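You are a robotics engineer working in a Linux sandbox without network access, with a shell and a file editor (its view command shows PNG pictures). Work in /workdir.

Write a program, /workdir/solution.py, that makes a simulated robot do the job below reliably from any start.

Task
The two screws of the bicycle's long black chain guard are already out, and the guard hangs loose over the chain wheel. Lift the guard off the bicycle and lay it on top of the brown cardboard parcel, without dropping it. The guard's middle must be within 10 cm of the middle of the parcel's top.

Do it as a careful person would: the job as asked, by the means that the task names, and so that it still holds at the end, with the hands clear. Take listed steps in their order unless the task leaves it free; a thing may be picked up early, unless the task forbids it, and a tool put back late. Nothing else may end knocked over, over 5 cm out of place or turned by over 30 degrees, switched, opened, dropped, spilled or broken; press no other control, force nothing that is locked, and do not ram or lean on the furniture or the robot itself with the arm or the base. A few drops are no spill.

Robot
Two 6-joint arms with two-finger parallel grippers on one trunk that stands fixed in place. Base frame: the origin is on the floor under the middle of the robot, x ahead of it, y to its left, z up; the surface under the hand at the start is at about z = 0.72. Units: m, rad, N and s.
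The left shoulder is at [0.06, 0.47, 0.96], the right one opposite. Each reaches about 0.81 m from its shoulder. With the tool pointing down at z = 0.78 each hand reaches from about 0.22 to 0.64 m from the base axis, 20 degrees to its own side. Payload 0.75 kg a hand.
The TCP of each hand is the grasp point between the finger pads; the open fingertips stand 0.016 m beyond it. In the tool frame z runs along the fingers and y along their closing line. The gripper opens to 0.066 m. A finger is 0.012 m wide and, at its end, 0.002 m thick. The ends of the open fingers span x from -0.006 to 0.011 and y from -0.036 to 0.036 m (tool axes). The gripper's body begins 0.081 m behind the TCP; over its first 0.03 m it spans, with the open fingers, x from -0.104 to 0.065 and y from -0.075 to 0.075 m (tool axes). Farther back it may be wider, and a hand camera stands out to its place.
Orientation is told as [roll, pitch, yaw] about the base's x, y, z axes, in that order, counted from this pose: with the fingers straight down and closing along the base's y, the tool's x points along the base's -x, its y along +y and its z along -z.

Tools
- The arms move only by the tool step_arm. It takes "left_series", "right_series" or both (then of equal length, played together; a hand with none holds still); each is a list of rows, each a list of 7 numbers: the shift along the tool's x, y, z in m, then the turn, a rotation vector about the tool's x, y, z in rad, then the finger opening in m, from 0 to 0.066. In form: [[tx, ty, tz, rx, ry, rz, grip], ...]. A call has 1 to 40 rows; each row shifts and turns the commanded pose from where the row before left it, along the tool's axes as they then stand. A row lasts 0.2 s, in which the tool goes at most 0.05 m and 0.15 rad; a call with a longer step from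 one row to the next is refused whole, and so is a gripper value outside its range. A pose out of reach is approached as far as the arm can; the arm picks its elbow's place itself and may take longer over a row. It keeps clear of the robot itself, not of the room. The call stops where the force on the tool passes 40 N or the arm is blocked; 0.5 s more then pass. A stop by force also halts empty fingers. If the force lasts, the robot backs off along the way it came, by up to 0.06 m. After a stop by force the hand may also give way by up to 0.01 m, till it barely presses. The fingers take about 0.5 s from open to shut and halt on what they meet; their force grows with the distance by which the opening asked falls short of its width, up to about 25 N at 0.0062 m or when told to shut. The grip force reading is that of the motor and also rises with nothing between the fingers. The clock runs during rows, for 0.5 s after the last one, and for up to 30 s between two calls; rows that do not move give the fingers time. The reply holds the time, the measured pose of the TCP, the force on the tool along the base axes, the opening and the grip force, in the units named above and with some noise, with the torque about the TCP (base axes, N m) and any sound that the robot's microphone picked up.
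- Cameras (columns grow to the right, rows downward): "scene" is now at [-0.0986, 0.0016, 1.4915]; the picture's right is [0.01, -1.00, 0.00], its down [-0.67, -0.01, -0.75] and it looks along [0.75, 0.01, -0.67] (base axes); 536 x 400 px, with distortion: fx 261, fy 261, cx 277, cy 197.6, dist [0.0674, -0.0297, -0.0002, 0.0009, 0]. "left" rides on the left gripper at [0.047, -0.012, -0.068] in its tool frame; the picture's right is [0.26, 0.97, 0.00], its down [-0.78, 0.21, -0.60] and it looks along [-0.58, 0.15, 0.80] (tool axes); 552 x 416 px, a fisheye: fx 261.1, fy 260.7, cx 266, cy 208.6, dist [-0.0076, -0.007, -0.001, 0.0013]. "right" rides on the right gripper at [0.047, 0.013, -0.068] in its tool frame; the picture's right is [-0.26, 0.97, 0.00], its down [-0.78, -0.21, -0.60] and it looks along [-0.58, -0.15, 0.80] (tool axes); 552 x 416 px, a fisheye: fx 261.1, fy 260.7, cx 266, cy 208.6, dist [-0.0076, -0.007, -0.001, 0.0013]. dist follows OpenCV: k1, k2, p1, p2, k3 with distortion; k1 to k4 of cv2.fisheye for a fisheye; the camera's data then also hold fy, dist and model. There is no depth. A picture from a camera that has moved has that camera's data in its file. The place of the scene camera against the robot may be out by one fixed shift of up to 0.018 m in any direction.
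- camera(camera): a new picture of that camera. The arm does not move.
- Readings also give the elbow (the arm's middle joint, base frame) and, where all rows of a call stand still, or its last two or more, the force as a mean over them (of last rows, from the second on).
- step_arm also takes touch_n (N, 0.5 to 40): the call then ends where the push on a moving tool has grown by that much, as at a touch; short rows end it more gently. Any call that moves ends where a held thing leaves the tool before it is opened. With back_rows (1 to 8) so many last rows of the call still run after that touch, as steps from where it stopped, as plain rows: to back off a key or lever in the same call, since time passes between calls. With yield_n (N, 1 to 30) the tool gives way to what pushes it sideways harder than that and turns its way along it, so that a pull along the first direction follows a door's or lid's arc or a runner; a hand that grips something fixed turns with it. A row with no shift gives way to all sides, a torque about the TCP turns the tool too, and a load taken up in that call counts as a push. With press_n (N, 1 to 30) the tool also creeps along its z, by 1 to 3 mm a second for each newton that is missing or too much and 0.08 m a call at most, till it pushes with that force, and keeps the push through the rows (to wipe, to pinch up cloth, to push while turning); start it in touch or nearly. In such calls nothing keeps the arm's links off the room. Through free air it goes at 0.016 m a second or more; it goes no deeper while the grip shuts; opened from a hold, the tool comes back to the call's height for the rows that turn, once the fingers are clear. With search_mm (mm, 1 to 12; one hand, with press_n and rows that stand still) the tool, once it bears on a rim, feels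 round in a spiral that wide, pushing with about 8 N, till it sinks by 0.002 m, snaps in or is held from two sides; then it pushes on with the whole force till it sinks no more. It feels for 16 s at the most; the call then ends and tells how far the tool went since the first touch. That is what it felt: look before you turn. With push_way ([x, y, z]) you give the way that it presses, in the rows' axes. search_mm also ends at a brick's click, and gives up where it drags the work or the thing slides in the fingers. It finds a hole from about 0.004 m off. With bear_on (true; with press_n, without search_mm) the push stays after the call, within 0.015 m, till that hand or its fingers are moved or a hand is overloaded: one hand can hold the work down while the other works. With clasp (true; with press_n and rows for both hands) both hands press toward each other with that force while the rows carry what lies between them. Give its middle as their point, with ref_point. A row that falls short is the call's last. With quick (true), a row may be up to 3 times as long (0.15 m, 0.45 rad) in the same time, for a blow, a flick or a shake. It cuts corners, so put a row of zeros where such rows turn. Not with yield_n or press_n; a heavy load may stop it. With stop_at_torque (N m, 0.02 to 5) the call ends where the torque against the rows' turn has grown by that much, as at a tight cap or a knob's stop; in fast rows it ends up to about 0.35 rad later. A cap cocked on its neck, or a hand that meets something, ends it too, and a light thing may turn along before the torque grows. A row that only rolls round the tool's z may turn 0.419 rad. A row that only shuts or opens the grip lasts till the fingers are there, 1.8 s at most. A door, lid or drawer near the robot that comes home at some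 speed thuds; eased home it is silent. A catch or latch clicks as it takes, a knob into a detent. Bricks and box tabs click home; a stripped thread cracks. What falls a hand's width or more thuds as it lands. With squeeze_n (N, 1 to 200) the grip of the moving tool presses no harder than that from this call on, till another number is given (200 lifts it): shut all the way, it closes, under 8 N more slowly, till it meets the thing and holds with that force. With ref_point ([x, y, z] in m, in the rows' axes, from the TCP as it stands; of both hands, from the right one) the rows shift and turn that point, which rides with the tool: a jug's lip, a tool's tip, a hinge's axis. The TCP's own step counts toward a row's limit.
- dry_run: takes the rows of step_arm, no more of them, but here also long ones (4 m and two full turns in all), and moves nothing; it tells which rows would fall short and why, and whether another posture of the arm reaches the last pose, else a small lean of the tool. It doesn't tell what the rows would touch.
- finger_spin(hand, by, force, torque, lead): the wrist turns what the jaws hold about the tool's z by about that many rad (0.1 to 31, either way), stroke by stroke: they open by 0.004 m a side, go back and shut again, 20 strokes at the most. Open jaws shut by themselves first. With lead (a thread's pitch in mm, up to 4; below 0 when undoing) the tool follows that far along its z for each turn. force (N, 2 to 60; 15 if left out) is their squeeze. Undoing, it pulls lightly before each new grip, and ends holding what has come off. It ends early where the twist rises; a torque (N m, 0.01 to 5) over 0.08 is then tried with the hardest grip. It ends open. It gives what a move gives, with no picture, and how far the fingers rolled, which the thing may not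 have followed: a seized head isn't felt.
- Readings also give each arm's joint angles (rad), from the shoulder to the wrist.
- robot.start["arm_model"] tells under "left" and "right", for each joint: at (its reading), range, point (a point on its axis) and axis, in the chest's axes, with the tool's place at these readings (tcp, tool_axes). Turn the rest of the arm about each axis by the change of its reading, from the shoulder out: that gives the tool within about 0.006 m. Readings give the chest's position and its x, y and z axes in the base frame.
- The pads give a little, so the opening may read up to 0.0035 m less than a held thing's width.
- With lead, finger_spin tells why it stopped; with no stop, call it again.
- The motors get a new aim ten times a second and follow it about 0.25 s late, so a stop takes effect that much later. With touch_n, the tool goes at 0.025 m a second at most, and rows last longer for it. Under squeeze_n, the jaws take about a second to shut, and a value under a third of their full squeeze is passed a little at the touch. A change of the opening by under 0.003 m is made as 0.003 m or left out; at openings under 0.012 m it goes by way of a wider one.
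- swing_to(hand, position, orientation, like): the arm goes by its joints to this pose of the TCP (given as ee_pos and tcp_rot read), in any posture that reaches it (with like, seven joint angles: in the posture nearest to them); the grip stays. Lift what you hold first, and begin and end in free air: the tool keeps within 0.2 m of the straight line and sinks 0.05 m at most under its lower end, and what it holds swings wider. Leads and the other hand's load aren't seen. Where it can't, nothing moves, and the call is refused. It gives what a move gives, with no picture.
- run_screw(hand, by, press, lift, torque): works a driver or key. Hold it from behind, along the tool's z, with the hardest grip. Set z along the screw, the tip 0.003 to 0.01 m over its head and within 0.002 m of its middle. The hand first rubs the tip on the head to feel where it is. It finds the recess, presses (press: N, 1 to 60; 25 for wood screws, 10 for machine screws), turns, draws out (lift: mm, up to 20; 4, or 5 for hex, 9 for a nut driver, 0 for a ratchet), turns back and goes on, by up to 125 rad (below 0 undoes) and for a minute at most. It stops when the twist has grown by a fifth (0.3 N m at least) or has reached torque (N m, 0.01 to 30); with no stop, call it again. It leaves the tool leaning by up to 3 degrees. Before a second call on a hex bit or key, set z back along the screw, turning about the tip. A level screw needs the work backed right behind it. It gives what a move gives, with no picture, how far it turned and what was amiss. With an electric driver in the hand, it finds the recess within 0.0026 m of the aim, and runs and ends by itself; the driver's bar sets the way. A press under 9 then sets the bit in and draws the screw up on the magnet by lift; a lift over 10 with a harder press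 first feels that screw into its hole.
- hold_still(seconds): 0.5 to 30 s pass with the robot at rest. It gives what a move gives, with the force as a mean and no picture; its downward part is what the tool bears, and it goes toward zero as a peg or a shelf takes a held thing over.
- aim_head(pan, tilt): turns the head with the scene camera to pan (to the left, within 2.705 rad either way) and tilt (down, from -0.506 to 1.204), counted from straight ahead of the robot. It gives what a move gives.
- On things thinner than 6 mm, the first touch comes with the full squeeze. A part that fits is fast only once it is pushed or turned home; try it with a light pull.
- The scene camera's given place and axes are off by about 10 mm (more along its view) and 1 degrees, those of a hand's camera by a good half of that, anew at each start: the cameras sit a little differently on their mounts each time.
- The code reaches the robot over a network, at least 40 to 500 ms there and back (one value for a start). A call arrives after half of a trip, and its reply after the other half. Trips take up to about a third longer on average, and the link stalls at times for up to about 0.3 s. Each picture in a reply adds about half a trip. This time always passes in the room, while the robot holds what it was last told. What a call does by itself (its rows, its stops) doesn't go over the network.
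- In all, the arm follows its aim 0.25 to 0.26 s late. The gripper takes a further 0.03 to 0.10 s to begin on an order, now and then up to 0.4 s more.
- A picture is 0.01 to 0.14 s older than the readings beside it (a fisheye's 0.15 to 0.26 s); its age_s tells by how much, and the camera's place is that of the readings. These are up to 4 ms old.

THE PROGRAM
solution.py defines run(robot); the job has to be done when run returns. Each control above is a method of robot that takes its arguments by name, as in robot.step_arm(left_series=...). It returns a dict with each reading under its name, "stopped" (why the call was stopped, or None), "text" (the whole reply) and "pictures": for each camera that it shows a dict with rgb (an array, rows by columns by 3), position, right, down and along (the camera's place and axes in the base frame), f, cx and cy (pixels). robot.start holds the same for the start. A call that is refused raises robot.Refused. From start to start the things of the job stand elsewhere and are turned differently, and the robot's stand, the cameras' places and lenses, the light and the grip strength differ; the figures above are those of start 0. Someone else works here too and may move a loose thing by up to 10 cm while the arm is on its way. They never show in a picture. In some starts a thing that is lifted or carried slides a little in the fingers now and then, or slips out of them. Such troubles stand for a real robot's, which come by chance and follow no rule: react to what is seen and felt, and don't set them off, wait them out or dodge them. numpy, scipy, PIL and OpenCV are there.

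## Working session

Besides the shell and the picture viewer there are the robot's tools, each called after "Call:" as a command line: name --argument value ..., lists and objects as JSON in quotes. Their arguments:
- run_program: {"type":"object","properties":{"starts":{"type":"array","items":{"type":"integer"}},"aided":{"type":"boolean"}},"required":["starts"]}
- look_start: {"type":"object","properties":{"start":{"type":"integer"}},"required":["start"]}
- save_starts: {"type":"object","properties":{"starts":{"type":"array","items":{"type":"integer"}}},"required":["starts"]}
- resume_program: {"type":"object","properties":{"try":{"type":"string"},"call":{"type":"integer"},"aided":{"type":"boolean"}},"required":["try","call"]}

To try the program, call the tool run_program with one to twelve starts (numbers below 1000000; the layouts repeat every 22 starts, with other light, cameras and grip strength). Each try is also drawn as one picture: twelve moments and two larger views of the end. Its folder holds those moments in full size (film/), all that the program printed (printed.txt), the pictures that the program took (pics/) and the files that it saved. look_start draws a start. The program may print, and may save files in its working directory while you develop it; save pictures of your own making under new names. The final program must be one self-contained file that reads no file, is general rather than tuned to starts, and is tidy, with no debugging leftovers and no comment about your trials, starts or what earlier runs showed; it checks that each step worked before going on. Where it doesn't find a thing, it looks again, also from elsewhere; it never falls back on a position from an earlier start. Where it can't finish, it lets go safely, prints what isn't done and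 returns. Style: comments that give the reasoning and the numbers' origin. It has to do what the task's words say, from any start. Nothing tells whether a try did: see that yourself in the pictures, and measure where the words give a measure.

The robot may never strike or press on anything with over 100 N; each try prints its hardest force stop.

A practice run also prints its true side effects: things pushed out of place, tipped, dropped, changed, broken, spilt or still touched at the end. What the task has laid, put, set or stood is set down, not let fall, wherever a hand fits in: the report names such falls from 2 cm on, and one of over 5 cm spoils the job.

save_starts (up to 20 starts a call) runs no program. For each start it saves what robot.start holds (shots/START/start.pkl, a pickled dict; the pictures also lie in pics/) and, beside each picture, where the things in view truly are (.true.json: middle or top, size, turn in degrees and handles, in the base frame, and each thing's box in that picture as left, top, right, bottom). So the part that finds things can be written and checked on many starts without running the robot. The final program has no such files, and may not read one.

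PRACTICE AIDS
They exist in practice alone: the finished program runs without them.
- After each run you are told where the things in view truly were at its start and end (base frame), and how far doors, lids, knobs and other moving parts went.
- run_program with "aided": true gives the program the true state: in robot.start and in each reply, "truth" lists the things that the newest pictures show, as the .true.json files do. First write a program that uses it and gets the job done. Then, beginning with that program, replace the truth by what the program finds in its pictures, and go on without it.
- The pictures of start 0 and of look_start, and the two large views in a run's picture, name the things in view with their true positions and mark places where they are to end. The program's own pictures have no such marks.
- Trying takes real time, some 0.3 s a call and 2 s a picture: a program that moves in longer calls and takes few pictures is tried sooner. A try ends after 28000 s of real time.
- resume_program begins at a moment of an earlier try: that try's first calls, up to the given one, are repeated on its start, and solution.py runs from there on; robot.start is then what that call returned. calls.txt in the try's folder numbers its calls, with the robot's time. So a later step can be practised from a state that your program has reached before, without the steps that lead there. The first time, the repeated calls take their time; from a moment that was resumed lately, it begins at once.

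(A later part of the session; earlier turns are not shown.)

```bash
cd /workdir/dev; cat p8_job.py
```

```text
# ---------------------------------------------------------------- the job

class Job:
    """What is known of the scene, and the steps that change it."""

    HEAD = np.array([-0.1, 0, 1.49])
    # How far a pose may be out (m, rad): as the head sees it, and as a hand camera last did.
    ROUGH, FINE = [0.018] * 3 + [0.05] * 3, [0.003] * 3 + [0.01] * 3

    # Room to leave on the way (m): the first covers the cameras' and the arm's 15 mm each.
    MARGINS = 0.033, 0.022, 0.012

    def __init__(self, robot):
        self.robot = robot
        self.hands = [Hand(robot, side) for side in HANDS]
        self.bicycle = self.parcel = self.guard = None
        self.crank = Bicycle.PEDAL
        self.holder = self.family = self.held = None    # who has the guard, how, and its pose there
        self.before = None                              # a picture with the guard still hanging
        self.tried = []                                 # the hand and posture of each earlier pick
        self.offset = np.zeros(3)                       # the head camera's error, once it is known

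    def other(self, hand):
        return self.hands[hand is self.hands[0]]

    def load(self, hand):
        balls = hand.arm.gripper(hand.width)
        return np.vstack([balls, GUARD.balls(self.held)]) if hand is self.holder else balls

    def bulk(self, hand):
        return np.column_stack(hand.arm.balls(hand.q, self.load(hand)))

    def room(self, hand=None, parcel=True):
        """The obstacles for a hand; with no hand, only those that stay where they are."""
        balls = [BICYCLE.balls(self.bicycle, self.crank)]
        if hand:
            balls += [self.bulk(self.other(hand))] + ([] if self.holder else [GUARD.balls(self.guard)])
        return Room(np.vstack(balls), [PARCEL.box(self.parcel)] if parcel else [])

    def hangs(self):
        """Whether the guard is upright at the chain wheel."""
        there = inverse(self.bicycle @ Bicycle.HANGING) @ self.guard
        return not self.holder and np.linalg.norm(there[:3, 3]) < 0.08 and there[1, 1] > 0.8

    def laid(self):
        """Whether the guard lies on the parcel; 8 of the 10 cm allowed leave room for error."""
        there, eye = inverse(self.parcel) @ self.guard, apply(inverse(self.parcel), self.HEAD)
        # The head is least sure of distance, so the middle is taken 1 cm above the top instead.
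        middle = eye + (there[:3, 3] - eye) * (0.01 - eye[2]) / (there[2, 3] - eye[2])
        return np.linalg.norm(middle[:2]) < 0.08 and abs(there[2, 3]) < 0.045 and abs(there[2, 2]) > 0.8

    # ---- looking

    def overview(self, towards=None):
        """A head-camera picture with the robot itself masked."""
        if towards is not None:
            x, y, z = towards - self.HEAD
            self.robot.aim_head(pan=float(np.arctan2(y, x)), tilt=float(min(np.arctan2(-z, np.hypot(x, y)), 1.1)))
        view = View(self.robot.camera(camera="scene")["pictures"]["scene"])
        view.place = shifted(view.place, self.offset)
        for hand in self.hands:
            view.hide_balls(self.bulk(hand) + [0, 0, 0, 0.015])
        view.hide(np.array([[x, y, 0.9] for x in (0.02, 0.17) for y in np.linspace(-0.58, 0.58, 9)]), 3)
        return view

    def close_view(self, hand):
        view = hand.look()
        other = self.other(hand)
        view.hide_balls(np.column_stack(other.arm.balls(other.q, other.arm.gripper(other.width))) + [0, 0, 0, 0.004])
        return view

    def bicycle_moved(self, view):
        """Looks for the bicycle. Returns whether it is not where it was."""
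        seen = find_bicycle(view, self.bicycle)
        if seen is self.bicycle:
            return False
        # No hand can be inside it, so the head errs at least by the shift that leaves both clear.
        errors = standing(*[np.linspace(-0.048, 0.048, 25)] * 2, [0])[:, None, :3, 3]
        balls = np.vstack([self.bulk(hand) for hand in self.hands])
        gaps = (Room(BICYCLE.balls(seen)).gap(balls[:, :3] - errors) - balls[:, 3]).min(1)
        error = errors[(np.linalg.norm(errors[:, 0], axis=1) + 10 * np.maximum(-0.004 - gaps, 0)).argmin(), 0]
        self.offset, view.place, seen = self.offset + error, shifted(view.place, error), shifted(seen, error)
        if self.guard is not None and self.hangs():
            self.guard = seen @ Bicycle.HANGING
        self.bicycle, self.before = seen, None
        return True

    def survey(self):
        """Finds the bicycle, the parcel and the loose guard, turning the head if need be."""
        parcel, found = None, []
        first = None if self.guard is None else self.guard[:3, 3]
        for towards in (first, [0.55, 0, 0.9], [0.45, -0.4, 0.9], [0.45, 0.4, 0.9]):
            view = self.overview(None if towards is None else np.array(towards))
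            self.bicycle_moved(view)
            parcel = find_parcel(view) if parcel is None else parcel
            if self.bicycle is not None and parcel is not None:
                found.append((*find_guard(view, self.bicycle, parcel, self.guard, self.before), view))
                if found[-1][0] > 1.38:
                    break
        score, guard, view = max(found, key=lambda find: find[0], default=(0, None, None))
        if score < 1.15:
            raise Setback("the bicycle, the parcel or the guard is not to be seen")
        self.parcel, self.guard = parcel, guard
        if not self.hangs():        # a falling guard can turn the crank
            view.hide_balls(GUARD.balls(guard) + [0, 0, 0, 0.015])
            self.crank = find_crank(view, self.bicycle, self.crank)
        else:
            self.before = view
        DBG.survey(self, view, score)

    def sight(self, hand, doubt, pivot):
        """Corrects the guard's pose by a hand-camera picture. Returns how far it was out."""
        view, hangs, start, fit = self.close_view(hand), self.hangs(), self.guard, align
        if not hangs and doubt is not self.FINE:
            if self.holder or start[2, 2] > -0.96:
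                fit = partial(align_turned, axis=X)
            else:       # from above a roll looks like a change of height, but face down it lies level
                start = nudged(start, np.r_[0, 0, 0, start[2, 1], 0, 0], Guard.WEIGHT)
        # Off the bicycle it may look black, or mirror the ceiling's light.
        models = [LIT_GUARD] if hangs else [GUARD, SHINY_GUARD]
        seen, support = max((fit(view, model, start, doubt, pivot) for model in models), key=lambda f: f[1])
        DBG.fit('see', hand, view, seen, support, 'lit' if hangs else 'guard')
        if support < (0.5 if doubt is self.FINE else 0.6):
            return np.inf
        error, self.guard = apply(seen, pivot) - apply(self.guard, pivot), seen
        if hangs:       # the hand's measure is good to millimetres, the head's to centimetres
            self.offset, self.before.place = self.offset + error, shifted(self.before.place, error)
            self.bicycle = shifted(self.bicycle, apply(seen, pivot) - apply(self.bicycle @ Bicycle.HANGING, pivot))
        elif self.family is None:       # lying, half of the error is the head's fit and not its place
            self.offset, self.bicycle = self.offset + error / 2, shifted(self.bicycle, error / 2)
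        return np.linalg.norm(error)

    def check_grip(self):
        if not self.holder.holds:
            self.holder = None
            raise Setback("the guard has left the hand")

    def check_hold(self):
        """Measures where the guard sits in the fingers."""
        hand = self.holder
        view = self.close_view(hand)
        self.guard = hand.tool @ self.held
        self.check_grip()
        # It can slide along the pads and swing about the closing line, but hardly otherwise.
        pivot, line = inverse(self.held)[:3, 3], np.abs(self.held[1, :3])
        doubt = np.r_[0.005 - 0.003 * line, 0.035 + 0.08 * line]
        seen, support = align_turned(view, HELD_GUARD, self.guard, doubt, pivot, self.held[1, :3])
        DBG.fit('hold', hand, view, seen, support)
        if support > 0.55:
            self.guard, self.held = seen, inverse(hand.tool) @ seen

    # ---- moving

    def expect(self, stopped):
        if stopped:
            raise Setback("the arm stopped: " + stopped)

    def route(self, hand, joints):
        """A way round the obstacles to these joint angles, and paces that suit its width."""
        arm, room, load = hand.arm, self.room(hand), self.load(hand)
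        for margin in () if np.isnan(joints).any() else self.MARGINS:
            way = find_way(arm, room, load, hand.q, joints, margin)
            if way is not None:
                most = Hand.STEADY if hand is self.holder else Hand.FAST
                return way[1:], np.interp(room.clearance(arm, way[1:], load), [0.015, 0.05], [Hand.SLOW, most])
        raise Setback("there is no free way for the arm")

    def travel(self, hand, joints, watchful=False):
        """Takes a hand to these joint angles; if watchful, with an eye on the bicycle."""
        for attempt in range(4):
            start, (way, paces) = hand.tool, self.route(hand, joints)
            for leg in np.array_split(np.arange(len(way)), min(3, len(way)) if watchful else 1):
                stopped = hand.follow(way[leg], 1.5 * Hand.SLOW if attempt else paces[leg])
                if watchful and self.bicycle_moved(self.overview()):
                    raise Setback("the bicycle has been moved")
                if stopped:
                    break
            if not hand.dragged(stopped, start, attempt):
                break
        self.expect(stopped)

    def withdraw(self, hand):
        """Opens an empty hand, draws it back along its fingers and takes it out of the way."""
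        if np.abs(hand.q - hand.home).max() > 0.1:
            if hand.opening == 0:
                hand.grip(self.family.opening)
            room, load = self.room(hand), self.load(hand)
            if room.clearance(hand.arm, hand.q, load) < 0.02:
                hand.slide(backed(hand.tool, 0.07), 2 * Hand.SLOW)
            costs = tight(room.clearance(hand.arm, Arm.RESTS, load), 0, 0.06)
            hand.home = Arm.RESTS[(costs + np.abs(Arm.RESTS[:, :2] - [0, -0.34]).sum(1) / 4).argmin()]
            self.travel(hand, hand.home)

    def grasp(self, hand, family, number, doubt):
        """Closes in on the guard under the hand camera's eye and takes hold of it."""
        tool, (first, *later) = family.tools[number], family.looks[:, number]
        hand.grip(Hand.OPEN)        # so that the fingers hide least of the guard
        self.travel(hand, hand.arm.solve(self.guard @ first), watchful=not self.holder and len(self.tried) < 4)
        for _ in range(4):
            out = self.sight(hand, doubt, tool[:3, 3])
            if out < 0.012:
                break
            doubt = doubt if np.isinf(out) else doubt * np.repeat([0.5, 1], 3)
            self.expect(hand.settle(backed(self.guard @ first, 0.02 * np.isinf(out))))
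        else:
            raise Setback("the guard is not where the hand expected it")
        hand.opening = family.opening
        for look in later:
            if family is not EDGE and not self.holder:      # lying anywhere, it may have the parcel beside it
                self.travel(hand, hand.arm.solve(self.guard @ look))
            self.expect(hand.settle(self.guard @ look))
            # Only beside the chain wheel is it so tight that each of these looks has to succeed.
            if self.sight(hand, self.FINE, tool[:3, 3]) > 0.012 and family is EDGE:
                raise Setback("the guard is not where the hand expected it")
        self.expect(hand.settle(self.guard @ tool))
        DBG.step(self, hand, self.guard @ tool, 'in ')
        self.family = family
        hand.grip(0, 15 if self.hangs() else 200)
        DBG.say('shut', hand.width)
        if not family.widths[0] < hand.width < family.widths[1]:
            raise Setback("the fingers missed the guard")
        self.holder, self.held = hand, family.held[number]

    def place(self, hand, family, held, width, start, haste=1):
        """The best way to lay the guard down from the posture `start`: (cost, tool pose)."""
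        joints, costs = rate_places(hand.arm, self.room(parcel=False), self.parcel, family, held, width)
        costs = costs + haste * effort(start, joints)
        if not np.isfinite(costs).any():
            return np.inf, None
        return costs.min(), hand.arm.links(joints[costs.argmin()])[0]

    def relay(self, hand):
        """What it costs this hand to pass the guard on and have the other one lay it down."""
        other = self.other(hand)
        return 1.8 + self.place(other, BELLY, BELLY.held[BELLY.costs.argmin()], 0.003, other.q)[0]

    def parcel_moved(self, by):
        """Looks at the parcel again. Returns whether it is more than `by` from where it was."""
        view = self.overview(self.parcel[:3, 3])
        seen = find_parcel(view)
        DBG.fit('parcel', None, view, seen if seen is not None else self.parcel, seen is not None, 'parcel')
        moved = seen is not None and np.linalg.norm(seen[:2, 3] - self.parcel[:2, 3]) > by
        if moved:
            self.parcel = seen
        return moved

    # ---- the steps

    def pick(self):
        """Takes the guard with the hand that does it best, the way to the parcel counted in."""
        options, hangs, room = [], self.hangs(), self.room()
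        out = unhooking(self.guard, self.bicycle) if hangs else [0.03 * Z]
        relays = {hand: self.relay(hand) for hand in self.hands}
        for hand, family in product(self.hands, [EDGE] if hangs else [FLANGE, BELLY]):
            tools = self.guard @ family.tools
            joints = hand.arm.solve(tools)
            stages = np.stack([*self.guard @ family.looks, tools, *(shifted(tools, by) for by in out)])
            costs = family.costs + 0.5 * effort(hand.q, joints) + rate_way_in(hand.arm, self.room(hand), stages, -0.008, 0.02)
            costs += sum(np.abs(joints - q).max(1) < 0.3 for earlier, q in self.tried if earlier is hand)
            if not hangs:       # the fingertips need room too; the head's centimetre is allowed for
                tips = room.gap(apply(tools, [[0.003, side * family.opening / 2, 0.017] for side in (1, -1)]))
                costs += tight(tips.min(1) + max(TABLE - apply(self.guard, GUARD.body)[:, 2].min(), 0), -0.008, 0.005)
            # Grasps that differ in posture are weighed for as long as one could still win.
            while costs.min() + 0.5 < min((option[0] for option in options), default=np.inf):
                number = costs.argmin()
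                later, _ = self.place(hand, family, family.held[number], 0.03, joints[number])
                options.append((costs[number] + 0.5 * min(later, relays[hand], 20), hand, family, number))
                costs[np.abs(joints - joints[number]).max(1) < 0.25] = np.inf
        if not options:
            raise Setback("no hand can get at the guard")
        _, hand, family, number = min(options, key=lambda option: option[0])
        DBG.say('pick', hand.side, 'EFB'[[EDGE, FLANGE, BELLY].index(family)], number, np.round([o[0] for o in options], 1))
        self.tried.append((hand, hand.arm.solve(self.guard @ family.tools[number])))
        self.grasp(hand, family, number, self.ROUGH)
        if hangs:
            self.unhook(hand)
        else:
            self.lift(hand)

    def lift(self, hand):
        """Raises a guard that was lying: straight up, or aslant where that gains room."""
        self.expect(hand.slide(shifted(hand.tool, 0.03 * Z), Hand.SLOW))
        goals = shifted(hand.tool, [[x, y, 0.03] for x, y in product((0, -0.06, 0.06), repeat=2)])
        gaps = self.room(hand).clearance(hand.arm, hand.arm.solve(goals), self.load(hand))
        self.expect(hand.slide(goals[np.minimum(gaps, 0.035).argmax()], 2 * Hand.SLOW))

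    def square_up(self, hand):
        """Rolls the hand until the fingers lie flat on the guard. Returns the tool's pose then.

        Gripped askew, the guard jams between the crank and the chain wheel.
        """
        start = hand.tool
        for angle in np.radians([8, 12, 16, 19, 22, 25]):
            # The inner finger rolls over the chain, some 23 mm above the rim.
            goal = pose(about(self.guard[:3, 0], -angle) @ start[:3, :3],
                        start[:3, 3] - 0.023 * angle * self.bicycle[:3, 1])
            stopped = hand.slide(goal, Hand.SLOW)
            DBG.step(self, hand, goal, stopped)
            if hand.width < 0.032:
                break
        return goal

    def heave(self, hand, goal):
        """Raises the guard to a pose, aiming higher while friction holds it back.

        The soft arm follows sideways more readily than upward: if it went on outward too early,
        it would drag the guard against the crank and turn that.
        """
        for extra in 0, 0.012:
            self.check_grip()
            stopped = hand.slide(shifted(goal, extra * Z), Hand.SLOW)
            DBG.step(self, hand, goal, stopped)
            if hand.tool[2, 3] > goal[2, 3] - 0.009:
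                break
        return stopped

    def unhook(self, hand):
        """Lifts the guard off the bicycle."""
        grasped, steps = hand.tool, unhooking(self.guard, self.bicycle)
        if inverse(self.held)[0, 3] < 0.09:
            way = shifted(grasped, steps)
            raised = way[0]
            stopped = hand.settle(raised, 0.008)      # in the light grip it pivots about its nose
            DBG.step(self, hand, raised, stopped)
            hand.grip(0)
        else:                               # so near the nose there is no lever for that
            hand.grip(0)
            raised = self.square_up(hand)
            way = shifted(raised, steps[1:] - 0.6 * steps[0])
        for more in np.outer([0, 0.008], self.bicycle[:3, 0] + Z):
            for goal in way:
                stopped = self.heave(hand, shifted(goal, more))
            # Held by the bicycle it sits askew in the fingers; once free, they shut to its 30 mm.
            if not stopped and hand.width < 0.034:
                return
        for goal in raised, grasped:
            hand.slide(goal, Hand.SLOW)
        self.holder = None
        raise Setback("the guard did not come free")

    def hand_over(self):
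        """Passes the guard in mid-air to the other hand, which takes it by the belly."""
        giver, taker, family = self.holder, self.other(self.holder), self.family
        cost, joints, number = best_meeting(giver, taker, self.room(), self.bicycle, self.held)
        if np.isinf(cost):
            raise Setback("the hands cannot meet")
        DBG.say('meet', round(cost, 1), number, np.round(giver.arm.links(joints)[0] @ self.held, 2)[:3].T.tolist())
        self.travel(giver, joints)
        self.check_hold()
        # Each hand is up to 6 degrees and 25 mm from where it is read.
        self.grasp(taker, BELLY, number, [0.02] * 3 + [0.11] * 3)
        giver.grip(family.opening)
        self.expect(giver.slide(backed(giver.tool, 0.07), 2 * Hand.SLOW))
        self.check_hold()
        self.withdraw(giver)

    def carry(self):
        """Brings the guard over the parcel; the other hand takes over if it does that far better."""
        hand = self.holder
        cost, goal = self.place(hand, self.family, self.held, hand.width, hand.q)
        DBG.say('cost', round(cost, 1))
        if self.family is not BELLY and cost > self.relay(hand):
            self.hand_over()
            return self.carry()
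        if goal is None:
            raise Setback("the parcel is out of reach")
        DBG.place(self, goal, cost)
        self.travel(hand, hand.arm.solve(shifted(goal, HOVER * Z)))

    def lay(self):
        """Carries the guard over the parcel, sets it down and slips the fingers out."""
        self.check_hold()
        self.parcel_moved(by=0)
        for _ in range(3):
            self.carry()
            if not self.parcel_moved(by=0.025):     # half hidden by the hand, it seems up to 2 cm off
                break
        hand = self.holder
        self.check_hold()
        cost, goal = self.place(hand, self.family, self.held, hand.width, hand.q, haste=4)
        if goal is None:
            raise Setback("the parcel is out of reach")
        DBG.place(self, goal, cost)
        self.travel(hand, hand.arm.solve(shifted(goal, 0.04 * Z)))
        self.expect(hand.settle(shifted(goal, 0.025 * Z)))
        stopped = hand.slide(shifted(goal, -0.004 * Z), Hand.SLOW)
        DBG.step(self, hand, goal, stopped)
        self.let_go(hand)

    def let_go(self, hand):
        """Slips the fingers out; the hand rises only when the guard has stayed behind."""
        self.guard, self.holder, hand.opening = hand.tool @ self.held, None, self.family.release
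        opened, tipped, clear = leaving(hand.tool, self.family, hand.width)
        out = clear[:3, 3] - tipped[:3, 3]
        hand.slide(opened, Hand.SLOW)
        for lower in (0, 0.004, 0.008, 0.012):
            stopped = hand.slide(shifted(tipped, -lower * Z), Hand.SLOW)
            DBG.step(self, hand, tipped, stopped)
            stopped = hand.slide(shifted(hand.tool, out), Hand.SLOW)
            DBG.step(self, hand, clear, stopped)
            view = self.close_view(hand)
            seen, support = align(view, HELD_GUARD, shifted(self.guard, out),
                                  [0.008] * 3 + [0.12, 0.06, 0.06], inverse(self.held)[:3, 3])
            pads = apply(hand.tool, list(product([0.003], [-hand.width / 2, hand.width / 2], [-0.01, 0, 0.01])))
            DBG.fit('left', hand, view, seen, support)
            DBG.say('gap', round(cKDTree(apply(seen, GUARD.sheet[:, 0])).query(pads)[0].min(), 3))
            if support < 0.6 or cKDTree(apply(seen, GUARD.sheet[:, 0])).query(pads)[0].min() > 0.009:
                break
        hand.slide(shifted(hand.tool, 0.08 * Z), Hand.STEADY)
        DBG.step(self, hand, hand.tool, None)

    def advance(self):
        """One round from whatever state things are in. Returns whether the job is done."""
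        if self.bicycle is not None:
            self.bicycle_moved(self.overview())
        for hand in self.hands:
            if hand is not self.holder:
                self.withdraw(hand)
        if not self.holder:
            self.survey()
            if self.laid():
                return True
            self.pick()
        self.lay()
        return False

    def give_up(self):
        """Lowers a guard that is still held until it meets something, lets go and draws back."""
        hand, self.holder = self.holder, None
        if hand:
            hand.send(shifted(hand.aim, -np.outer(np.arange(0, hand.tool[2, 3] - TABLE, 0.01), Z)), touch_n=15)
            self.guard = hand.tool @ self.held
        for hand in self.hands:
            self.withdraw(hand)


def run(robot):
    job = Job(robot)
    for _ in range(DBG.ROUNDS):
        try:
            if job.advance():
                print("The guard lies on the parcel.")
                return
        except (Setback, robot.Refused) as why:
            print("Setback:", why)
            DBG.say("SETBACK", why)
    try:
        job.give_up()
    except (Setback, robot.Refused) as why:
        print("A hand stays where it is:", why)
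    print("Not done: the guard was not seen lying on the parcel.")
```

```bash
cd /workdir/dev; cat p1_geom.py p2_view.py p3_models.py p3b_models.py
```

```text
from functools import partial
from itertools import product

import cv2
import numpy as np
from numpy.linalg import inv as inverse
from scipy.ndimage import map_coordinates
from scipy.optimize import minimize
from scipy.spatial import cKDTree
from scipy.spatial.transform import Rotation

X, Y, Z = np.eye(3)
HANDS = ("left", "right")
DOWN = np.diag([-1.0, 1, -1])                # tool axes at a read orientation of zero
TABLE = 0.72                                # height of the counter (robot's description)


# ---------------------------------------------------------------- poses (4 x 4 matrices)

def unit(v):
    v = np.asarray(v, float)
    return v / (np.linalg.norm(v, axis=-1, keepdims=True) + 1e-12)


def pose(rotation=np.eye(3), position=(0, 0, 0)):
    """One pose, or a stack of them where either part is a stack."""
    T = np.zeros(np.broadcast_shapes(np.shape(rotation)[:-2], np.shape(position)[:-1]) + (4, 4))
    T[..., :3, :3], T[..., :3, 3], T[..., 3, 3] = rotation, position, 1
    return T


def turn(vector):
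    vector = np.asarray(vector, float)
    return Rotation.from_rotvec(vector.reshape(-1, 3)).as_matrix().reshape(vector.shape + (3,))


def turn_of(rotation):
    return Rotation.from_matrix(rotation).as_rotvec()


def about(axis, angles):
    return turn(np.multiply.outer(angles, axis))


def apply(T, points):
    """Points carried by one pose, or by each pose of a stack."""
    points = np.asarray(points)
    moved = np.atleast_2d(points) @ np.swapaxes(T[..., :3, :3], -1, -2) + T[..., None, :3, 3]
    return moved[..., 0, :] if points.ndim == 1 else moved


def shifted(T, by):
    return pose(T[..., :3, :3], T[..., :3, 3] + by)


def backed(tool, by):
    """The tool drawn back along its fingers."""
    return shifted(tool, -by * tool[..., :3, 2])


def axes(z, y):
    """The rotation with this z axis whose y axis is nearest to y."""
    z = unit(z)
    x = unit(np.cross(y, z))
    return np.column_stack([x, np.cross(z, x), z])


def nudged(T, steps, pivot):
    """T after steps (shift, turn about pivot), all in T's own axes; one step or a stack."""
    steps = np.asarray(steps)
    R = turn(steps[..., 3:])
    return T @ pose(R, steps[..., :3] + pivot - R @ pivot)


def along(corners, step):
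    """Evenly spaced points on a polyline, and the direction at each."""
    corners = np.asarray(corners, float)
    legs = np.diff(corners, axis=0)
    run = np.r_[0, np.cumsum(np.linalg.norm(legs, axis=1))]
    count = max(1, round(run[-1] / step))
    at = (np.arange(count) + 0.5) * run[-1] / count
    points = np.column_stack([np.interp(at, run, c) for c in corners.T])
    return points, unit(legs[np.searchsorted(run, at) - 1])


# ---------------------------------------------------------------- pictures

BINS = 16                                   # directions of an edge's bright side


class View:
    """One picture, its lens, and maps of its edges."""

    def __init__(self, picture):
        self.lens, self.fisheye = picture, picture.get("model") == "fisheye"
        frame = np.column_stack([picture["right"], picture["down"], picture["along"]])
        self.place = pose(Rotation.from_matrix(frame).as_matrix(), picture["position"])
        rgb = np.asarray(picture["rgb"], np.float32)
        self.height, self.width = rgb.shape[:2]
        self.usable = np.zeros(rgb.shape[:2], np.uint8)
        self.usable[2:-2, 2:-2] = 1
        if self.fisheye:                        # its picture is black beyond 285 px
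            v, u = np.indices(rgb.shape[:2])
            self.usable[np.hypot(u - picture["cx"], v - picture["cy"]) > 278] = 0
        # The counter is white marble, so the brightest tenth gives exposure and colour cast.
        grey = rgb.mean(2)
        white = rgb[grey >= np.percentile(grey[self.usable > 0], 90)].mean(0)
        self.colour = cv2.GaussianBlur(rgb / (white + 1), (0, 0), 1.0)
        self.grey = self.colour.mean(2)
        # Cardboard: red exceeds blue by 0.11 to 0.17 of the sum, and green lies half way.
        red, green, blue = np.moveaxis(self.colour, -1, 0)
        warmth = (red - blue) / (3 * self.grey + 0.05)
        self.cardboard = (np.clip((warmth - 0.05) / 0.04, 0, 1) * (self.grey > 0.24)
                          * (np.abs(green - 0.55 * red - 0.45 * blue) < 0.27 * (red - blue)))
        # Gold on black: a spot, under 30 px wide, that is warmer than all around it.
        spots = cv2.morphologyEx(cv2.GaussianBlur(red - blue, (0, 0), 2), cv2.MORPH_TOPHAT, np.ones((31, 31)))
        self.gold = cv2.GaussianBlur(np.clip(spots / 0.06, 0, 1), (0, 0), 3)
        # The root lifts the weak edges between black parts.
        lifted = np.sqrt(self.grey + 0.01)
        self.slope = [cv2.Sobel(lifted, cv2.CV_32F, *d, scale=1 / 8) for d in ((1, 0), (0, 1))]
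        self.fields = {}

    @property
    def eye(self):
        return self.place[:3, 3]

    def project(self, points):
        """Pixels of base-frame points; what the lens cannot see lands far outside."""
        k = self.lens["dist"]
        x, y, z = np.moveaxis((points - self.eye) @ self.place[:3, :3], -1, 0)
        if self.fisheye:
            r = np.hypot(x, y) + 1e-9
            angle = np.minimum(np.arctan2(r, z), 1.5)
            a2 = angle * angle
            gain = angle * (1 + a2 * (k[0] + a2 * (k[1] + a2 * (k[2] + a2 * k[3])))) / r
            u, v = x * gain, y * gain
        else:
            z = np.maximum(z, 1e-3)
            x, y = x / z, y / z
            r2 = np.minimum(x * x + y * y, 2.5)     # the polynomial folds back farther out
            gain = 1 + r2 * (k[0] + r2 * (k[1] + r2 * k[4]))
            u = x * gain + 2 * k[2] * x * y + k[3] * (r2 + 2 * x * x)
            v = y * gain + 2 * k[3] * x * y + k[2] * (r2 + 2 * y * y)
        return np.stack([self.lens["f"] * u + self.lens["cx"],
                         self.lens["fy"] * v + self.lens["cy"]], -1)

    def rays(self, pixels):
        """Base-frame directions of pixels."""
        lens = self.lens
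        K = np.array([[lens["f"], 0, lens["cx"]], [0, lens["fy"], lens["cy"]], [0, 0, 1]])
        model = cv2.fisheye if self.fisheye else cv2
        flat = model.undistortPoints(np.asarray(pixels, float).reshape(-1, 1, 2), K,
                                     np.asarray(lens["dist"], float))[:, 0]
        return unit(np.column_stack([flat, np.ones(len(flat))])) @ self.place[:3, :3].T

    def cell(self, pixels):
        """Row and column of pixels; those outside fall on the unusable border."""
        return (np.clip(pixels[..., 1] + 0.5, 0, self.height - 1).astype(int),
                np.clip(pixels[..., 0] + 0.5, 0, self.width - 1).astype(int))

    def sees(self, points):
        return self.usable[self.cell(self.project(points))] > 0

    def bright(self, points):
        """The share of points that lie on something too bright to be black paint."""
        cells = self.cell(self.project(points))
        return (np.clip((self.grey[cells] - 0.45) * 5, 0, 1) * self.usable[cells]).mean(-1)

    def hide_balls(self, balls):
        """Marks balls, given as rows (x, y, z, radius), as blocking the view."""
        for ball, at in zip(balls, self.project(balls[:, :3])):
            x, y, z = (ball[:3] - self.eye) @ self.place[:3, :3]
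            if z > 0 and np.abs(at).max() < 2000:
                size = self.lens["f"] * ball[3] / np.linalg.norm([x, y, z])
                cv2.circle(self.usable, tuple(map(int, at)), int(size), 0, -1)
        self.fields = {}

    def hide(self, points, margin):
        """Marks the hull of these points, widened by margin (px), as blocking the view."""
        hull = cv2.convexHull(np.clip(self.project(points), -3000, 3000).astype(np.int32))
        cv2.fillConvexPoly(self.usable, hull, 0)
        cv2.polylines(self.usable, [hull], True, 0, 2 * margin)
        self.fields = {}

    def field(self, spread):
        """Per direction: how well an edge within about `spread` px supports an outline."""
        if not self.fields:
            gx, gy = self.slope
            size = np.hypot(gx, gy) + 1e-9
            v, u = np.indices(size.shape, np.float32)
            crest = np.ones(size.shape, bool)
            for side in (1, -1):
                crest &= size >= cv2.remap(size, u + side * gx / size, v + side * gy / size,
                                           cv2.INTER_LINEAR)
            # Saturating at a step of some 4 % of white makes faint and strong edges count alike.
            strength = crest * self.usable * size ** 2 / (size ** 2 + 0.014 ** 2)
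            bearing = np.arctan2(gy, gx)
            lobes = np.array([strength * np.exp(12 * (np.cos(bearing - b * 2 * np.pi / BINS) - 1))
                              for b in range(BINS)], np.float32)
            # The background is mostly, but not always, the brighter side.
            self.fields[0] = lobes + 0.6 * np.roll(lobes, BINS // 2, 0)
        if spread not in self.fields:
            lobes = np.array([cv2.GaussianBlur(m, (0, 0), spread) for m in self.fields[0]])
            lobes = np.minimum(lobes * spread * 2.5, 1)
            lobes -= 0.7 * lobes.mean(0)            # clutter fits every direction, so none
            lobes[:, self.usable == 0] = 0.15       # hidden parts speak neither for nor against
            self.fields[spread] = lobes
        return self.fields[spread]


def edge_strip(corners, outward, step):
    """Rows (point, direction, outward direction) along an edge of a model."""
    points, ahead = along(corners, step)
    out = outward(points, ahead) if callable(outward) else np.broadcast_to(outward, points.shape)
    return np.stack([points, ahead, out], 1)


def outline(view, edges, T):
    """Pixels, outward normals and pixels per metre of model edges at one pose or a stack."""
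    at = view.project(apply(T, edges[:, 0]))
    ahead = view.project(apply(T, edges[:, 0] + 1e-3 * edges[:, 1])) - at
    out = view.project(apply(T, edges[:, 0] + 1e-3 * edges[:, 2])) - at
    normal = unit(ahead[..., ::-1] * [1, -1])
    normal *= np.where((normal * out).sum(-1, keepdims=True) < 0, -1, 1)
    return at, normal, 1e3 * np.linalg.norm(ahead, axis=-1)


def bin_of(normal):
    return np.round(np.arctan2(normal[..., 1], normal[..., 0]) * BINS / 2 / np.pi).astype(int) % BINS


def thinned(view, edges, T, count):
    """At most `count` edge points in sight, spread evenly over the picture."""
    at, _, scale = outline(view, edges, T)
    run = np.cumsum(scale * view.usable[view.cell(at)])
    if not run.any():
        return edges[:0]
    return edges[np.unique(np.searchsorted(run, (np.arange(count) + 0.5) * run[-1] / count))]


def leverage(view, edges, T, pivot):
    """Outline, and how many pixels each point moves outward per unit of each step of T."""
    at, normal, _ = outline(view, edges, T)
    moved = view.project(apply(nudged(T, 1e-4 * np.eye(6), pivot), edges[:, 0]))
    return at, normal, ((moved - at) * normal).sum(-1).T / 1e-4


def nearest_edges(view, at, normal, reach):
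    """Offset (px) along each normal of the best edge within reach, and its weight."""
    offsets = np.arange(-reach - 1, reach + 1.01, 0.5)
    tangent = normal[:, ::-1] * [1, -1]
    grid = (at[:, None, None] + offsets[:, None, None] * normal[:, None, None]
            + np.arange(-2, 3)[:, None] * tangent[:, None, None])
    gx, gy = (map_coordinates(s, [grid[..., 1], grid[..., 0]], order=1).mean(2) for s in view.slope)
    across = gx * normal[:, :1] + gy * normal[:, 1:]
    size = np.abs(across)
    before, peak, after = size[:, :-2], size[:, 1:-1], size[:, 2:]
    weight = (peak ** 2 / (peak ** 2 + 0.01 ** 2) * (peak >= before) * (peak >= after)
              * (peak / (np.hypot(gx, gy)[:, 1:-1] + 1e-9)) ** 8
              * np.where(across[:, 1:-1] > 0, 1, 0.7) * np.exp(-(offsets[1:-1] / reach) ** 2))
    best = np.arange(len(at)), weight.argmax(1)
    fine = 0.25 * (after - before)[best] / ((2 * peak - before - after)[best] + 1e-9)
    return offsets[1:-1][best[1]] + np.clip(fine, -0.25, 0.25), weight[best] * view.usable[view.cell(at)]


def align(view, model, T, doubt, pivot=np.zeros(3), spreads=(8, 5, 3, 2), swarm=2500):
    """Moves a model from about T until its outline lies on the picture's edges.

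    `doubt` holds the standard deviations of T (shift, turn about pivot; own axes). A swarm
    of poses is narrowed on ever sharper edge maps, which gets past the bicycle's many false
    edges; least squares then gives the last fraction of a pixel. Returns the pose and the
    share of the outline that edges bear out.
    """
    doubt, pivot = np.asarray(doubt, float), np.asarray(pivot, float)
    prior = np.diag(doubt ** -2.0)
    chance = np.random.default_rng(0)
    steps = chance.normal(size=(3 * swarm, 6)) * doubt
    steps[0] = 0
    best = steps[0]
    for spread in np.repeat(spreads, 2):
        now = nudged(T, best, pivot)
        edges = thinned(view, model.edges(apply(inverse(now), view.eye)), now, 110)
        if len(edges) < 12:
            return T, 0.0
        _, normal, lever = leverage(view, edges, now, pivot)
        poses = nudged(T, steps, pivot)
        cells = view.cell(view.project(apply(poses, edges[:, 0])))
        merit = view.field(spread)[(bin_of(normal), *cells)].mean(1)
        merit -= model.misfit(view, poses) + 0.004 * ((steps / doubt) ** 2).sum(1)
        leaders = steps[np.argsort(-merit)[:swarm // 40]]
        best = leaders[0]
        # Offspring scatter such that their outlines move by about the present spread.
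        scatter = np.linalg.inv(lever.T @ lever / len(lever) / (0.4 * spread) ** 2 + 4 * prior)
        steps = np.vstack([leaders, np.repeat(leaders, 40, 0)
                           + chance.normal(size=(40 * len(leaders), 6)) @ np.linalg.cholesky(scatter).T])
    for reach in (4, 3, 3, 2, 2, 2):
        now = nudged(T, best, pivot)
        edges = thinned(view, model.edges(apply(inverse(now), view.eye)), now, 250)
        if len(edges) < 12:
            return T, 0.0
        at, normal, lever = leverage(view, edges, now, pivot)
        offset, weight = nearest_edges(view, at, normal, reach)
        # Neighbouring points err together, so each counts as if it were 3 px uncertain.
        trust = lever.T * weight / (1 + (2 * offset / reach) ** 2) / 3.0 ** 2
        best = best + np.linalg.solve(trust @ lever + prior, trust @ offset - prior @ best)
    # A short piece of outline fits almost anywhere; the guard's is 180 px or more from the head
    # and 420 px or more from a hand.
    length = 6 * len(np.unique(np.round(at / 6), axis=0)) / (420 if view.fisheye else 180)
    return nudged(T, best, pivot), np.mean((weight > 0.25) & (np.abs(offset) < 1.5)) * min(length, 1)


def align_turned(view, model, T, doubt, pivot, axis):
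    """Like align, for a thing that may also have swung far about an axis (its own frame)."""
    seen, support = align(view, model, T, doubt, pivot)
    if support > 0.7:
        return seen, support
    fits = [align(view, model, nudged(T, np.r_[0, 0, 0, angle * axis], pivot), 2 * np.asarray(doubt), pivot, swarm=800)
            for angle in np.arange(-0.9, 1, 0.3)]
    other = max(fits, key=lambda fit: fit[1])
    return other if other[1] > support + 0.1 else (seen, support)


# ---------------------------------------------------------------- shapes

class Fingers:
    """The fingertips' outline as the hand camera sees it, in the tool frame."""

    def __init__(self, opening):
        self.opening = opening

    def side(self, sign, points):
        return (np.asarray(points) + [0, self.opening / 2, 0]) * [1, sign, 1]

    def edges(self, eye):
        # Measured in hand-camera pictures: the back of a finger, its end, the edge of its pad.
        lines = (([[0.0085, 0.0022, 0.0174], [0.0162, 0.0177, -0.02]], X + Y),
                 ([[0.0085, 0, 0.0174], [-0.001, 0, 0.0174]], Z),
                 ([[-0.001, 0, 0.0174], [-0.0214, 0.0054, -0.04]], -X - Y))
        return np.concatenate([edge_strip(self.side(s, line), out * [1, s, 1], 0.001)
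                               for s in (1, -1) for line, out in lines])

    def hulls(self):
        """Point sets whose hulls cover the fingers: a wedge and a root for each."""
        wedge = [[0.0085, 0, 0.0174], [-0.001, 0, 0.0174], [0.0085, 0.0022, 0.0174],
                 [0.018, 0.002, -0.026], [0.018, 0.021, -0.026], [-0.017, 0.004, -0.026]]
        root = [[x, y, z] for x in (-0.028, 0.025) for y in (0.007, 0.029) for z in (-0.06, -0.1)]
        root = wedge[3:] + root + [[0.025, y, -0.035] for y in (0.007, 0.029)]
        return [self.side(s, part) for s in (1, -1) for part in (wedge, root)]

    def misfit(self, view, poses):
        """Fingers are dark and the counter is bright, which tells their outline from inner edges."""
        points, _, out = np.moveaxis(self.edges(None)[::3], 1, 0)
        return view.bright(apply(poses, points - 0.001 * out)) - view.bright(apply(poses, points + 0.001 * out))


class Guard:
    """The chain guard: a flat plate shaped like a hockey stick, with a flange along its top.

    Its frame lies in the middle of its 0.498 x 0.111 x 0.031 m box: x to the curved nose,
    y to the flange, z out of the lettered face. The outline was measured in close pictures.
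    """

    FACE, RIM, TOP, ROUND = 0.0155, -0.0145, 0.0555, 0.005
    WEIGHT = np.array([0.025, 0.026, 0.01])     # the centroid of plate and flange
    BACK = np.array([[-0.249, 0.044], [-0.248, 0.05], [-0.2424, 0.0555], [0.138, 0.0555]]
                    + [[0.138 + 0.111 * np.sin(a), -0.0555 + 0.111 * np.cos(a)]
                       for a in np.radians(np.arange(10, 91, 10))])
    BELLY = np.array([[0.249, -0.0555], [0.2166, -0.0555], [0.2056, -0.035], [0.19, -0.018],
                      [0.166, -0.0016], [0.145, 0.005], [0.124, 0.006], [0.108, -0.003],
                      [0.094, -0.0204], [0, -0.01], [-0.1, 0.0053], [-0.18, 0.023],
                      [-0.243, 0.0373], [-0.249, 0.044]])

    LOGO = np.array([0.084, 0.0215, FACE])      # a gold hexagon, 22 x 16 mm, beside the lettering

    def __init__(self, lit=False, dark=True):
        """`lit`: it hangs upright, so the glossy flange is much brighter than the face.

        `dark`: it looks black, which it does not at the glancing view of the hand that holds it.
        """
        self.lit, self.dark = lit, dark

        def left_of(points, ahead):
            return np.cross(Z, ahead)

        def at(line, z):
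            return np.column_stack([line, np.full(len(line), z)])

        self.bend = edge_strip(at(self.BACK, self.FACE - self.ROUND), left_of, 0.002)
        self.bend[:, 0] -= self.ROUND * self.bend[:, 2]         # the axis of the rounded corner
        self.sheet = np.concatenate([
            edge_strip(at(self.BACK, self.RIM), -Z, 0.002),
            edge_strip(at(self.BELLY, self.FACE), left_of, 0.002)] + [
            edge_strip([[*end, self.RIM], [*end, self.FACE - self.ROUND]], -Y, 0.002)
            for end in self.BACK[[0, -1]]])
        sixths = np.radians(np.arange(0, 361, 60))
        hexagon = self.LOGO[:2] + np.column_stack([0.011 * np.cos(sixths), 0.009 * np.sin(sixths)])
        self.print = np.concatenate([edge_strip(at(line, self.FACE), left_of, 0.001) for line in (
            hexagon, [[0.066, 0.029], [-0.006, 0.029]], [[0.007, 0.0135], [0.054, 0.0135]])])
        self.plate = np.vstack([self.BACK, self.BELLY]).astype(np.float32)
        spine = self.bend[5::12]
        self.inside = np.vstack([spine[:, 0] - 0.004 * spine[:, 2] + self.ROUND * Z,
                                 spine[4:, 0] - 0.024 * spine[4:, 2] + self.ROUND * Z])
        self.body = np.vstack([self.sheet[::5, 0], self.bend[::5, 0], self.inside])

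    def balls(self, T):
        """Rows (x, y, z, radius) that cover the guard at T."""
        points = apply(T, self.body[::3])
        return np.column_stack([points, np.full(len(points), 0.005)])

    def covered(self, points, eye):
        """Which points the guard's own plate or flange hides from the eye."""
        sight = unit(eye - points)
        run = (self.FACE - points[:, 2]) / sight[:, 2]
        hidden = np.array([r > 0.004 and cv2.pointPolygonTest(self.plate, tuple(p), False) > 0
                           for r, p in zip(run, points[:, :2] + run[:, None] * sight[:, :2])])
        legs, gap = np.diff(self.BACK, axis=0), self.BACK[:-1] - points[:, None, :2]
        cross = sight[:, :1] * legs[:, 1] - sight[:, 1:2] * legs[:, 0] + 1e-12
        run = (gap[..., 0] * legs[:, 1] - gap[..., 1] * legs[:, 0]) / cross
        share = (gap[..., 0] * sight[:, 1:2] - gap[..., 1] * sight[:, :1]) / cross
        depth = points[:, 2:] + run * sight[:, 2:]
        return hidden | ((run > 0.004) & (share >= 0) & (share <= 1)
                         & (depth > self.RIM) & (depth < self.FACE - self.ROUND)).any(1)

    def edges(self, eye):
        """The edges in sight; the rounded corner counts where it is the silhouette, or lit."""
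        centre, ahead, out = np.moveaxis(self.bend, 1, 0)
        sight = eye - centre
        graze = unit(np.cross(ahead, sight))
        graze *= np.sign((graze * (out + Z)).sum(1, keepdims=True))
        flange, face = (sight * out).sum(1) > self.ROUND, eye[2] > self.FACE
        edges = [self.sheet, np.stack([centre + self.ROUND * graze, ahead, graze], 1)[flange != face]]
        for i in np.flatnonzero(np.diff(flange[10:])) + 10:     # where the flange curves out of sight
            top = centre[i] + self.ROUND * out[i]
            edges.append(edge_strip([top, [*top[:2], self.RIM]], out[i], 0.002))
        if self.lit and face:
            edges.append(np.stack([centre + self.ROUND * unit(out + Z), ahead, out - Z], 1)[flange])
        if self.lit and unit(eye - self.LOGO)[2] > 0.2:
            edges.append(self.print)
        edges = np.concatenate(edges)
        return edges[~self.covered(edges[:, 0], eye)]

    def misfit(self, view, poses):
        cost = view.bright(apply(poses, self.inside)) * self.dark
        if self.lit and unit(apply(inverse(poses[0]), view.eye) - self.LOGO)[2] > 0.2:
            cost -= 0.2 * view.gold[view.cell(view.project(apply(poses, self.LOGO)))]
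        return cost



def arc(centre, axis, radius, first=0, last=360):
    """Corners of an upright ring; angles in degrees, counted upward from the forward side."""
    ahead = unit(np.cross(axis, Z))
    angles = np.radians(np.linspace(first, last, round((last - first) / 10) + 1))[:, None]
    return centre + radius * (np.cos(angles) * ahead + np.sin(angles) * np.cross(ahead, unit(axis)))


class Bicycle:
    """The bicycle on its stand as tubes (corners, radius), measured in rectified pictures.

    Its frame lies on the floor under the crank axle: x forward, y to the rider's left, z up.
    """

    REAR, CRANK, FRONT = np.array([[-0.5, 0, 1.112], [0, 0, 1.058], [0.618, -0.04, 1.063]])
    STEERED = [0.61, 0.75, 0.27]                # the front axle
    # Unscrewed, the guard drops onto the crank's boss: tail 25 degrees down, top leaning out.
    HANGING = pose(axes([0.094, -0.957, -0.276], [-0.409, -0.289, 0.866]), [-0.126, -0.057, 1.022])
    PEDAL = np.radians(221)                     # where the crank then points: back and down
    PLAIN = [(arc(REAR, Y, 0.327, 195, 345), 0.022),            # rear tyre
             (arc(REAR, Y, 0.338, 0, 180), 0.033),              # and with its mudguard
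             (arc(FRONT, STEERED, 0.327, 170, 390), 0.021),     # front tyre
             ([[-0.04, 0, 1.16], [-0.24, 0, 1.68]], 0.015),     # seat tube
             ([[0.09, 0, 1.145], [0.39, 0, 1.43]], 0.015),      # down tube
             ([[-0.48, -0.055, 1.14], [-0.22, -0.02, 1.55]], 0.009)]    # seat stay
    OTHER = [(arc(FRONT, STEERED, 0.34, 30, 170), 0.033),       # front mudguard
             ([[0.09, 0, 1.145], CRANK, [-0.04, 0, 1.16]], 0.018),
             ([[0.618, -0.04, 1.063], [0.52, -0.03, 1.17], [0.42, 0, 1.39]], 0.055),    # fork
             ([[0.42, 0, 1.39], [0.28, 0, 1.72]], 0.035),       # head tube
             ([[0.33, 0, 1.6], [-0.22, 0, 1.62]], 0.016),       # top tube
             ([[0.28, 0, 1.72], [0.17, -0.16, 1.7], [0, -0.07, 1.63]], 0.04),   # handlebar
             ([[-0.87, -0.06, 1.52], [-0.27, -0.06, 1.52]], 0.02),      # rack
             ([[-0.6, -0.07, 1.52], [-0.5, -0.07, 1.112]], 0.01),
             ([[-0.5, -0.085, 1.11], [-0.5, 0.085, 1.11]], 0.04),       # rear hub
             ([[-0.51, -0.08, 1.1], [-0.54, -0.08, 1.09]], 0.018),      # the stand's catch
             ([[-0.5, -0.073, 1.11], [-0.463, -0.133, 0.73], [-0.463, 0.133, 0.73]], 0.012),   # stand
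             ([[0, -0.025, 1.058], [-0.15, -0.032, 1.078], [-0.5, -0.055, 1.112]], 0.011),
             ([[-0.24, -0.04, 1.1], [-0.24, -0.078, 1.115]], 0.009),    # the guard's rear bracket
             ([[0, -0.047, 1.154], [-0.5, -0.047, 1.15]], 0.006),       # chain
             ([[0, -0.047, 0.96], [-0.5, -0.047, 1.07]], 0.006),
             (arc(CRANK - 0.047 * Y, Y, 0.096), 0.006),                 # chain wheel
             (arc(CRANK - 0.047 * Y, Y, 0.05), 0.006),
             ([[0, -0.08, 1.058], CRANK], 0.018),
             (arc(REAR, Y, 0.23), 0.02), (arc(REAR, Y, 0.13), 0.03),    # spokes
             (arc(FRONT, STEERED, 0.23), 0.02), (arc(FRONT, STEERED, 0.13), 0.03)]

    def __init__(self):
        self.tubes = [(*along(corners, 0.004), radius) for corners, radius in self.PLAIN]
        self.spine = np.vstack([points[::8] for points, _, _ in self.tubes])

    def edges(self, eye):
        """Both silhouettes of the tubes that stand out plainly."""
        strips = []
        for points, ahead, radius in self.tubes:
            out = unit(np.cross(ahead, eye - points))
            strips += [np.stack([points + s * radius * out, ahead, s * out], 1) for s in (1, -1)]
        return np.concatenate(strips)

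    def misfit(self, view, poses):
        return view.bright(apply(poses, self.spine))

    def crank(self, angle):
        """The right crank, 0.178 m long, and its pedal, which hangs level."""
        end = self.CRANK + 0.178 * np.array([np.cos(angle), 0, np.sin(angle)])
        return [([self.CRANK - 0.085 * Y, end - 0.09 * Y], 0.009),
                (end + [[-0.023, -0.12, 0], [-0.023, -0.19, 0], [0.023, -0.19, 0], [0.023, -0.12, 0]], 0.018)]

    def balls(self, T, crank=None):
        """Rows (x, y, z, radius) that cover the bicycle standing at T."""
        tubes = self.PLAIN + self.OTHER + ([] if crank is None else self.crank(crank))
        parts = [(along(corners, 0.006)[0], radius) for corners, radius in tubes]
        return np.vstack([np.column_stack([apply(T, p), np.full(len(p), r)]) for p, r in parts])


class Parcel:
    """The cardboard box, 0.30 x 0.22 x 0.15 m, about the middle of its top."""

    HALF, HEIGHT = np.array([0.15, 0.11]), 0.15

    def __init__(self):
        ring = np.array([[1, 1], [-1, 1], [-1, -1], [1, -1]]) * self.HALF
        self.top = np.column_stack([ring, np.zeros(4)])
        self.corners = np.vstack([self.top, self.top - self.HEIGHT * Z])

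    def box(self, T):
        return shifted(T, -self.HEIGHT / 2 * T[:3, 2]), np.r_[self.HALF, self.HEIGHT / 2]

    def edges(self, eye):
        """The top's four edges, and the foot and outer uprights of the sides in sight."""
        ends = list(zip(self.top, np.roll(self.top, -1, 0)))
        normals = [unit(a + b) for a, b in ends]
        seen = [(eye - a) @ n > 0 for (a, _), n in zip(ends, normals)]
        down, strips = -self.HEIGHT * Z, []
        for i, ((a, b), normal) in enumerate(zip(ends, normals)):
            strips.append(edge_strip([a, b], Z if seen[i] else normal, 0.003))
            if seen[i]:
                strips.append(edge_strip([a + down, b + down], -Z, 0.003))
                strips += [edge_strip([c, c + down], unit(c - d), 0.003) for c, d, hidden in
                           ((a, b, not seen[i - 1]), (b, a, not seen[(i + 1) % 4])) if hidden]
        return np.concatenate(strips)

    def misfit(self, view, poses):
        """Cardboard has to lie just inside the top's edges, and none well outside the box."""
        inner = along(np.vstack([self.top, self.top[:1]]) * 0.88, 0.04)[0]
        cells = view.cell(view.project(apply(poses, inner)))
        return 0.5 * ((1 - view.cardboard[cells]) * view.usable[cells]).mean(-1)


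GUARD, LIT_GUARD = Guard(), Guard(lit=True)
HELD_GUARD, SHINY_GUARD = Guard(dark=False), Guard(lit=True, dark=False)
BICYCLE, PARCEL = Bicycle(), Parcel()
```

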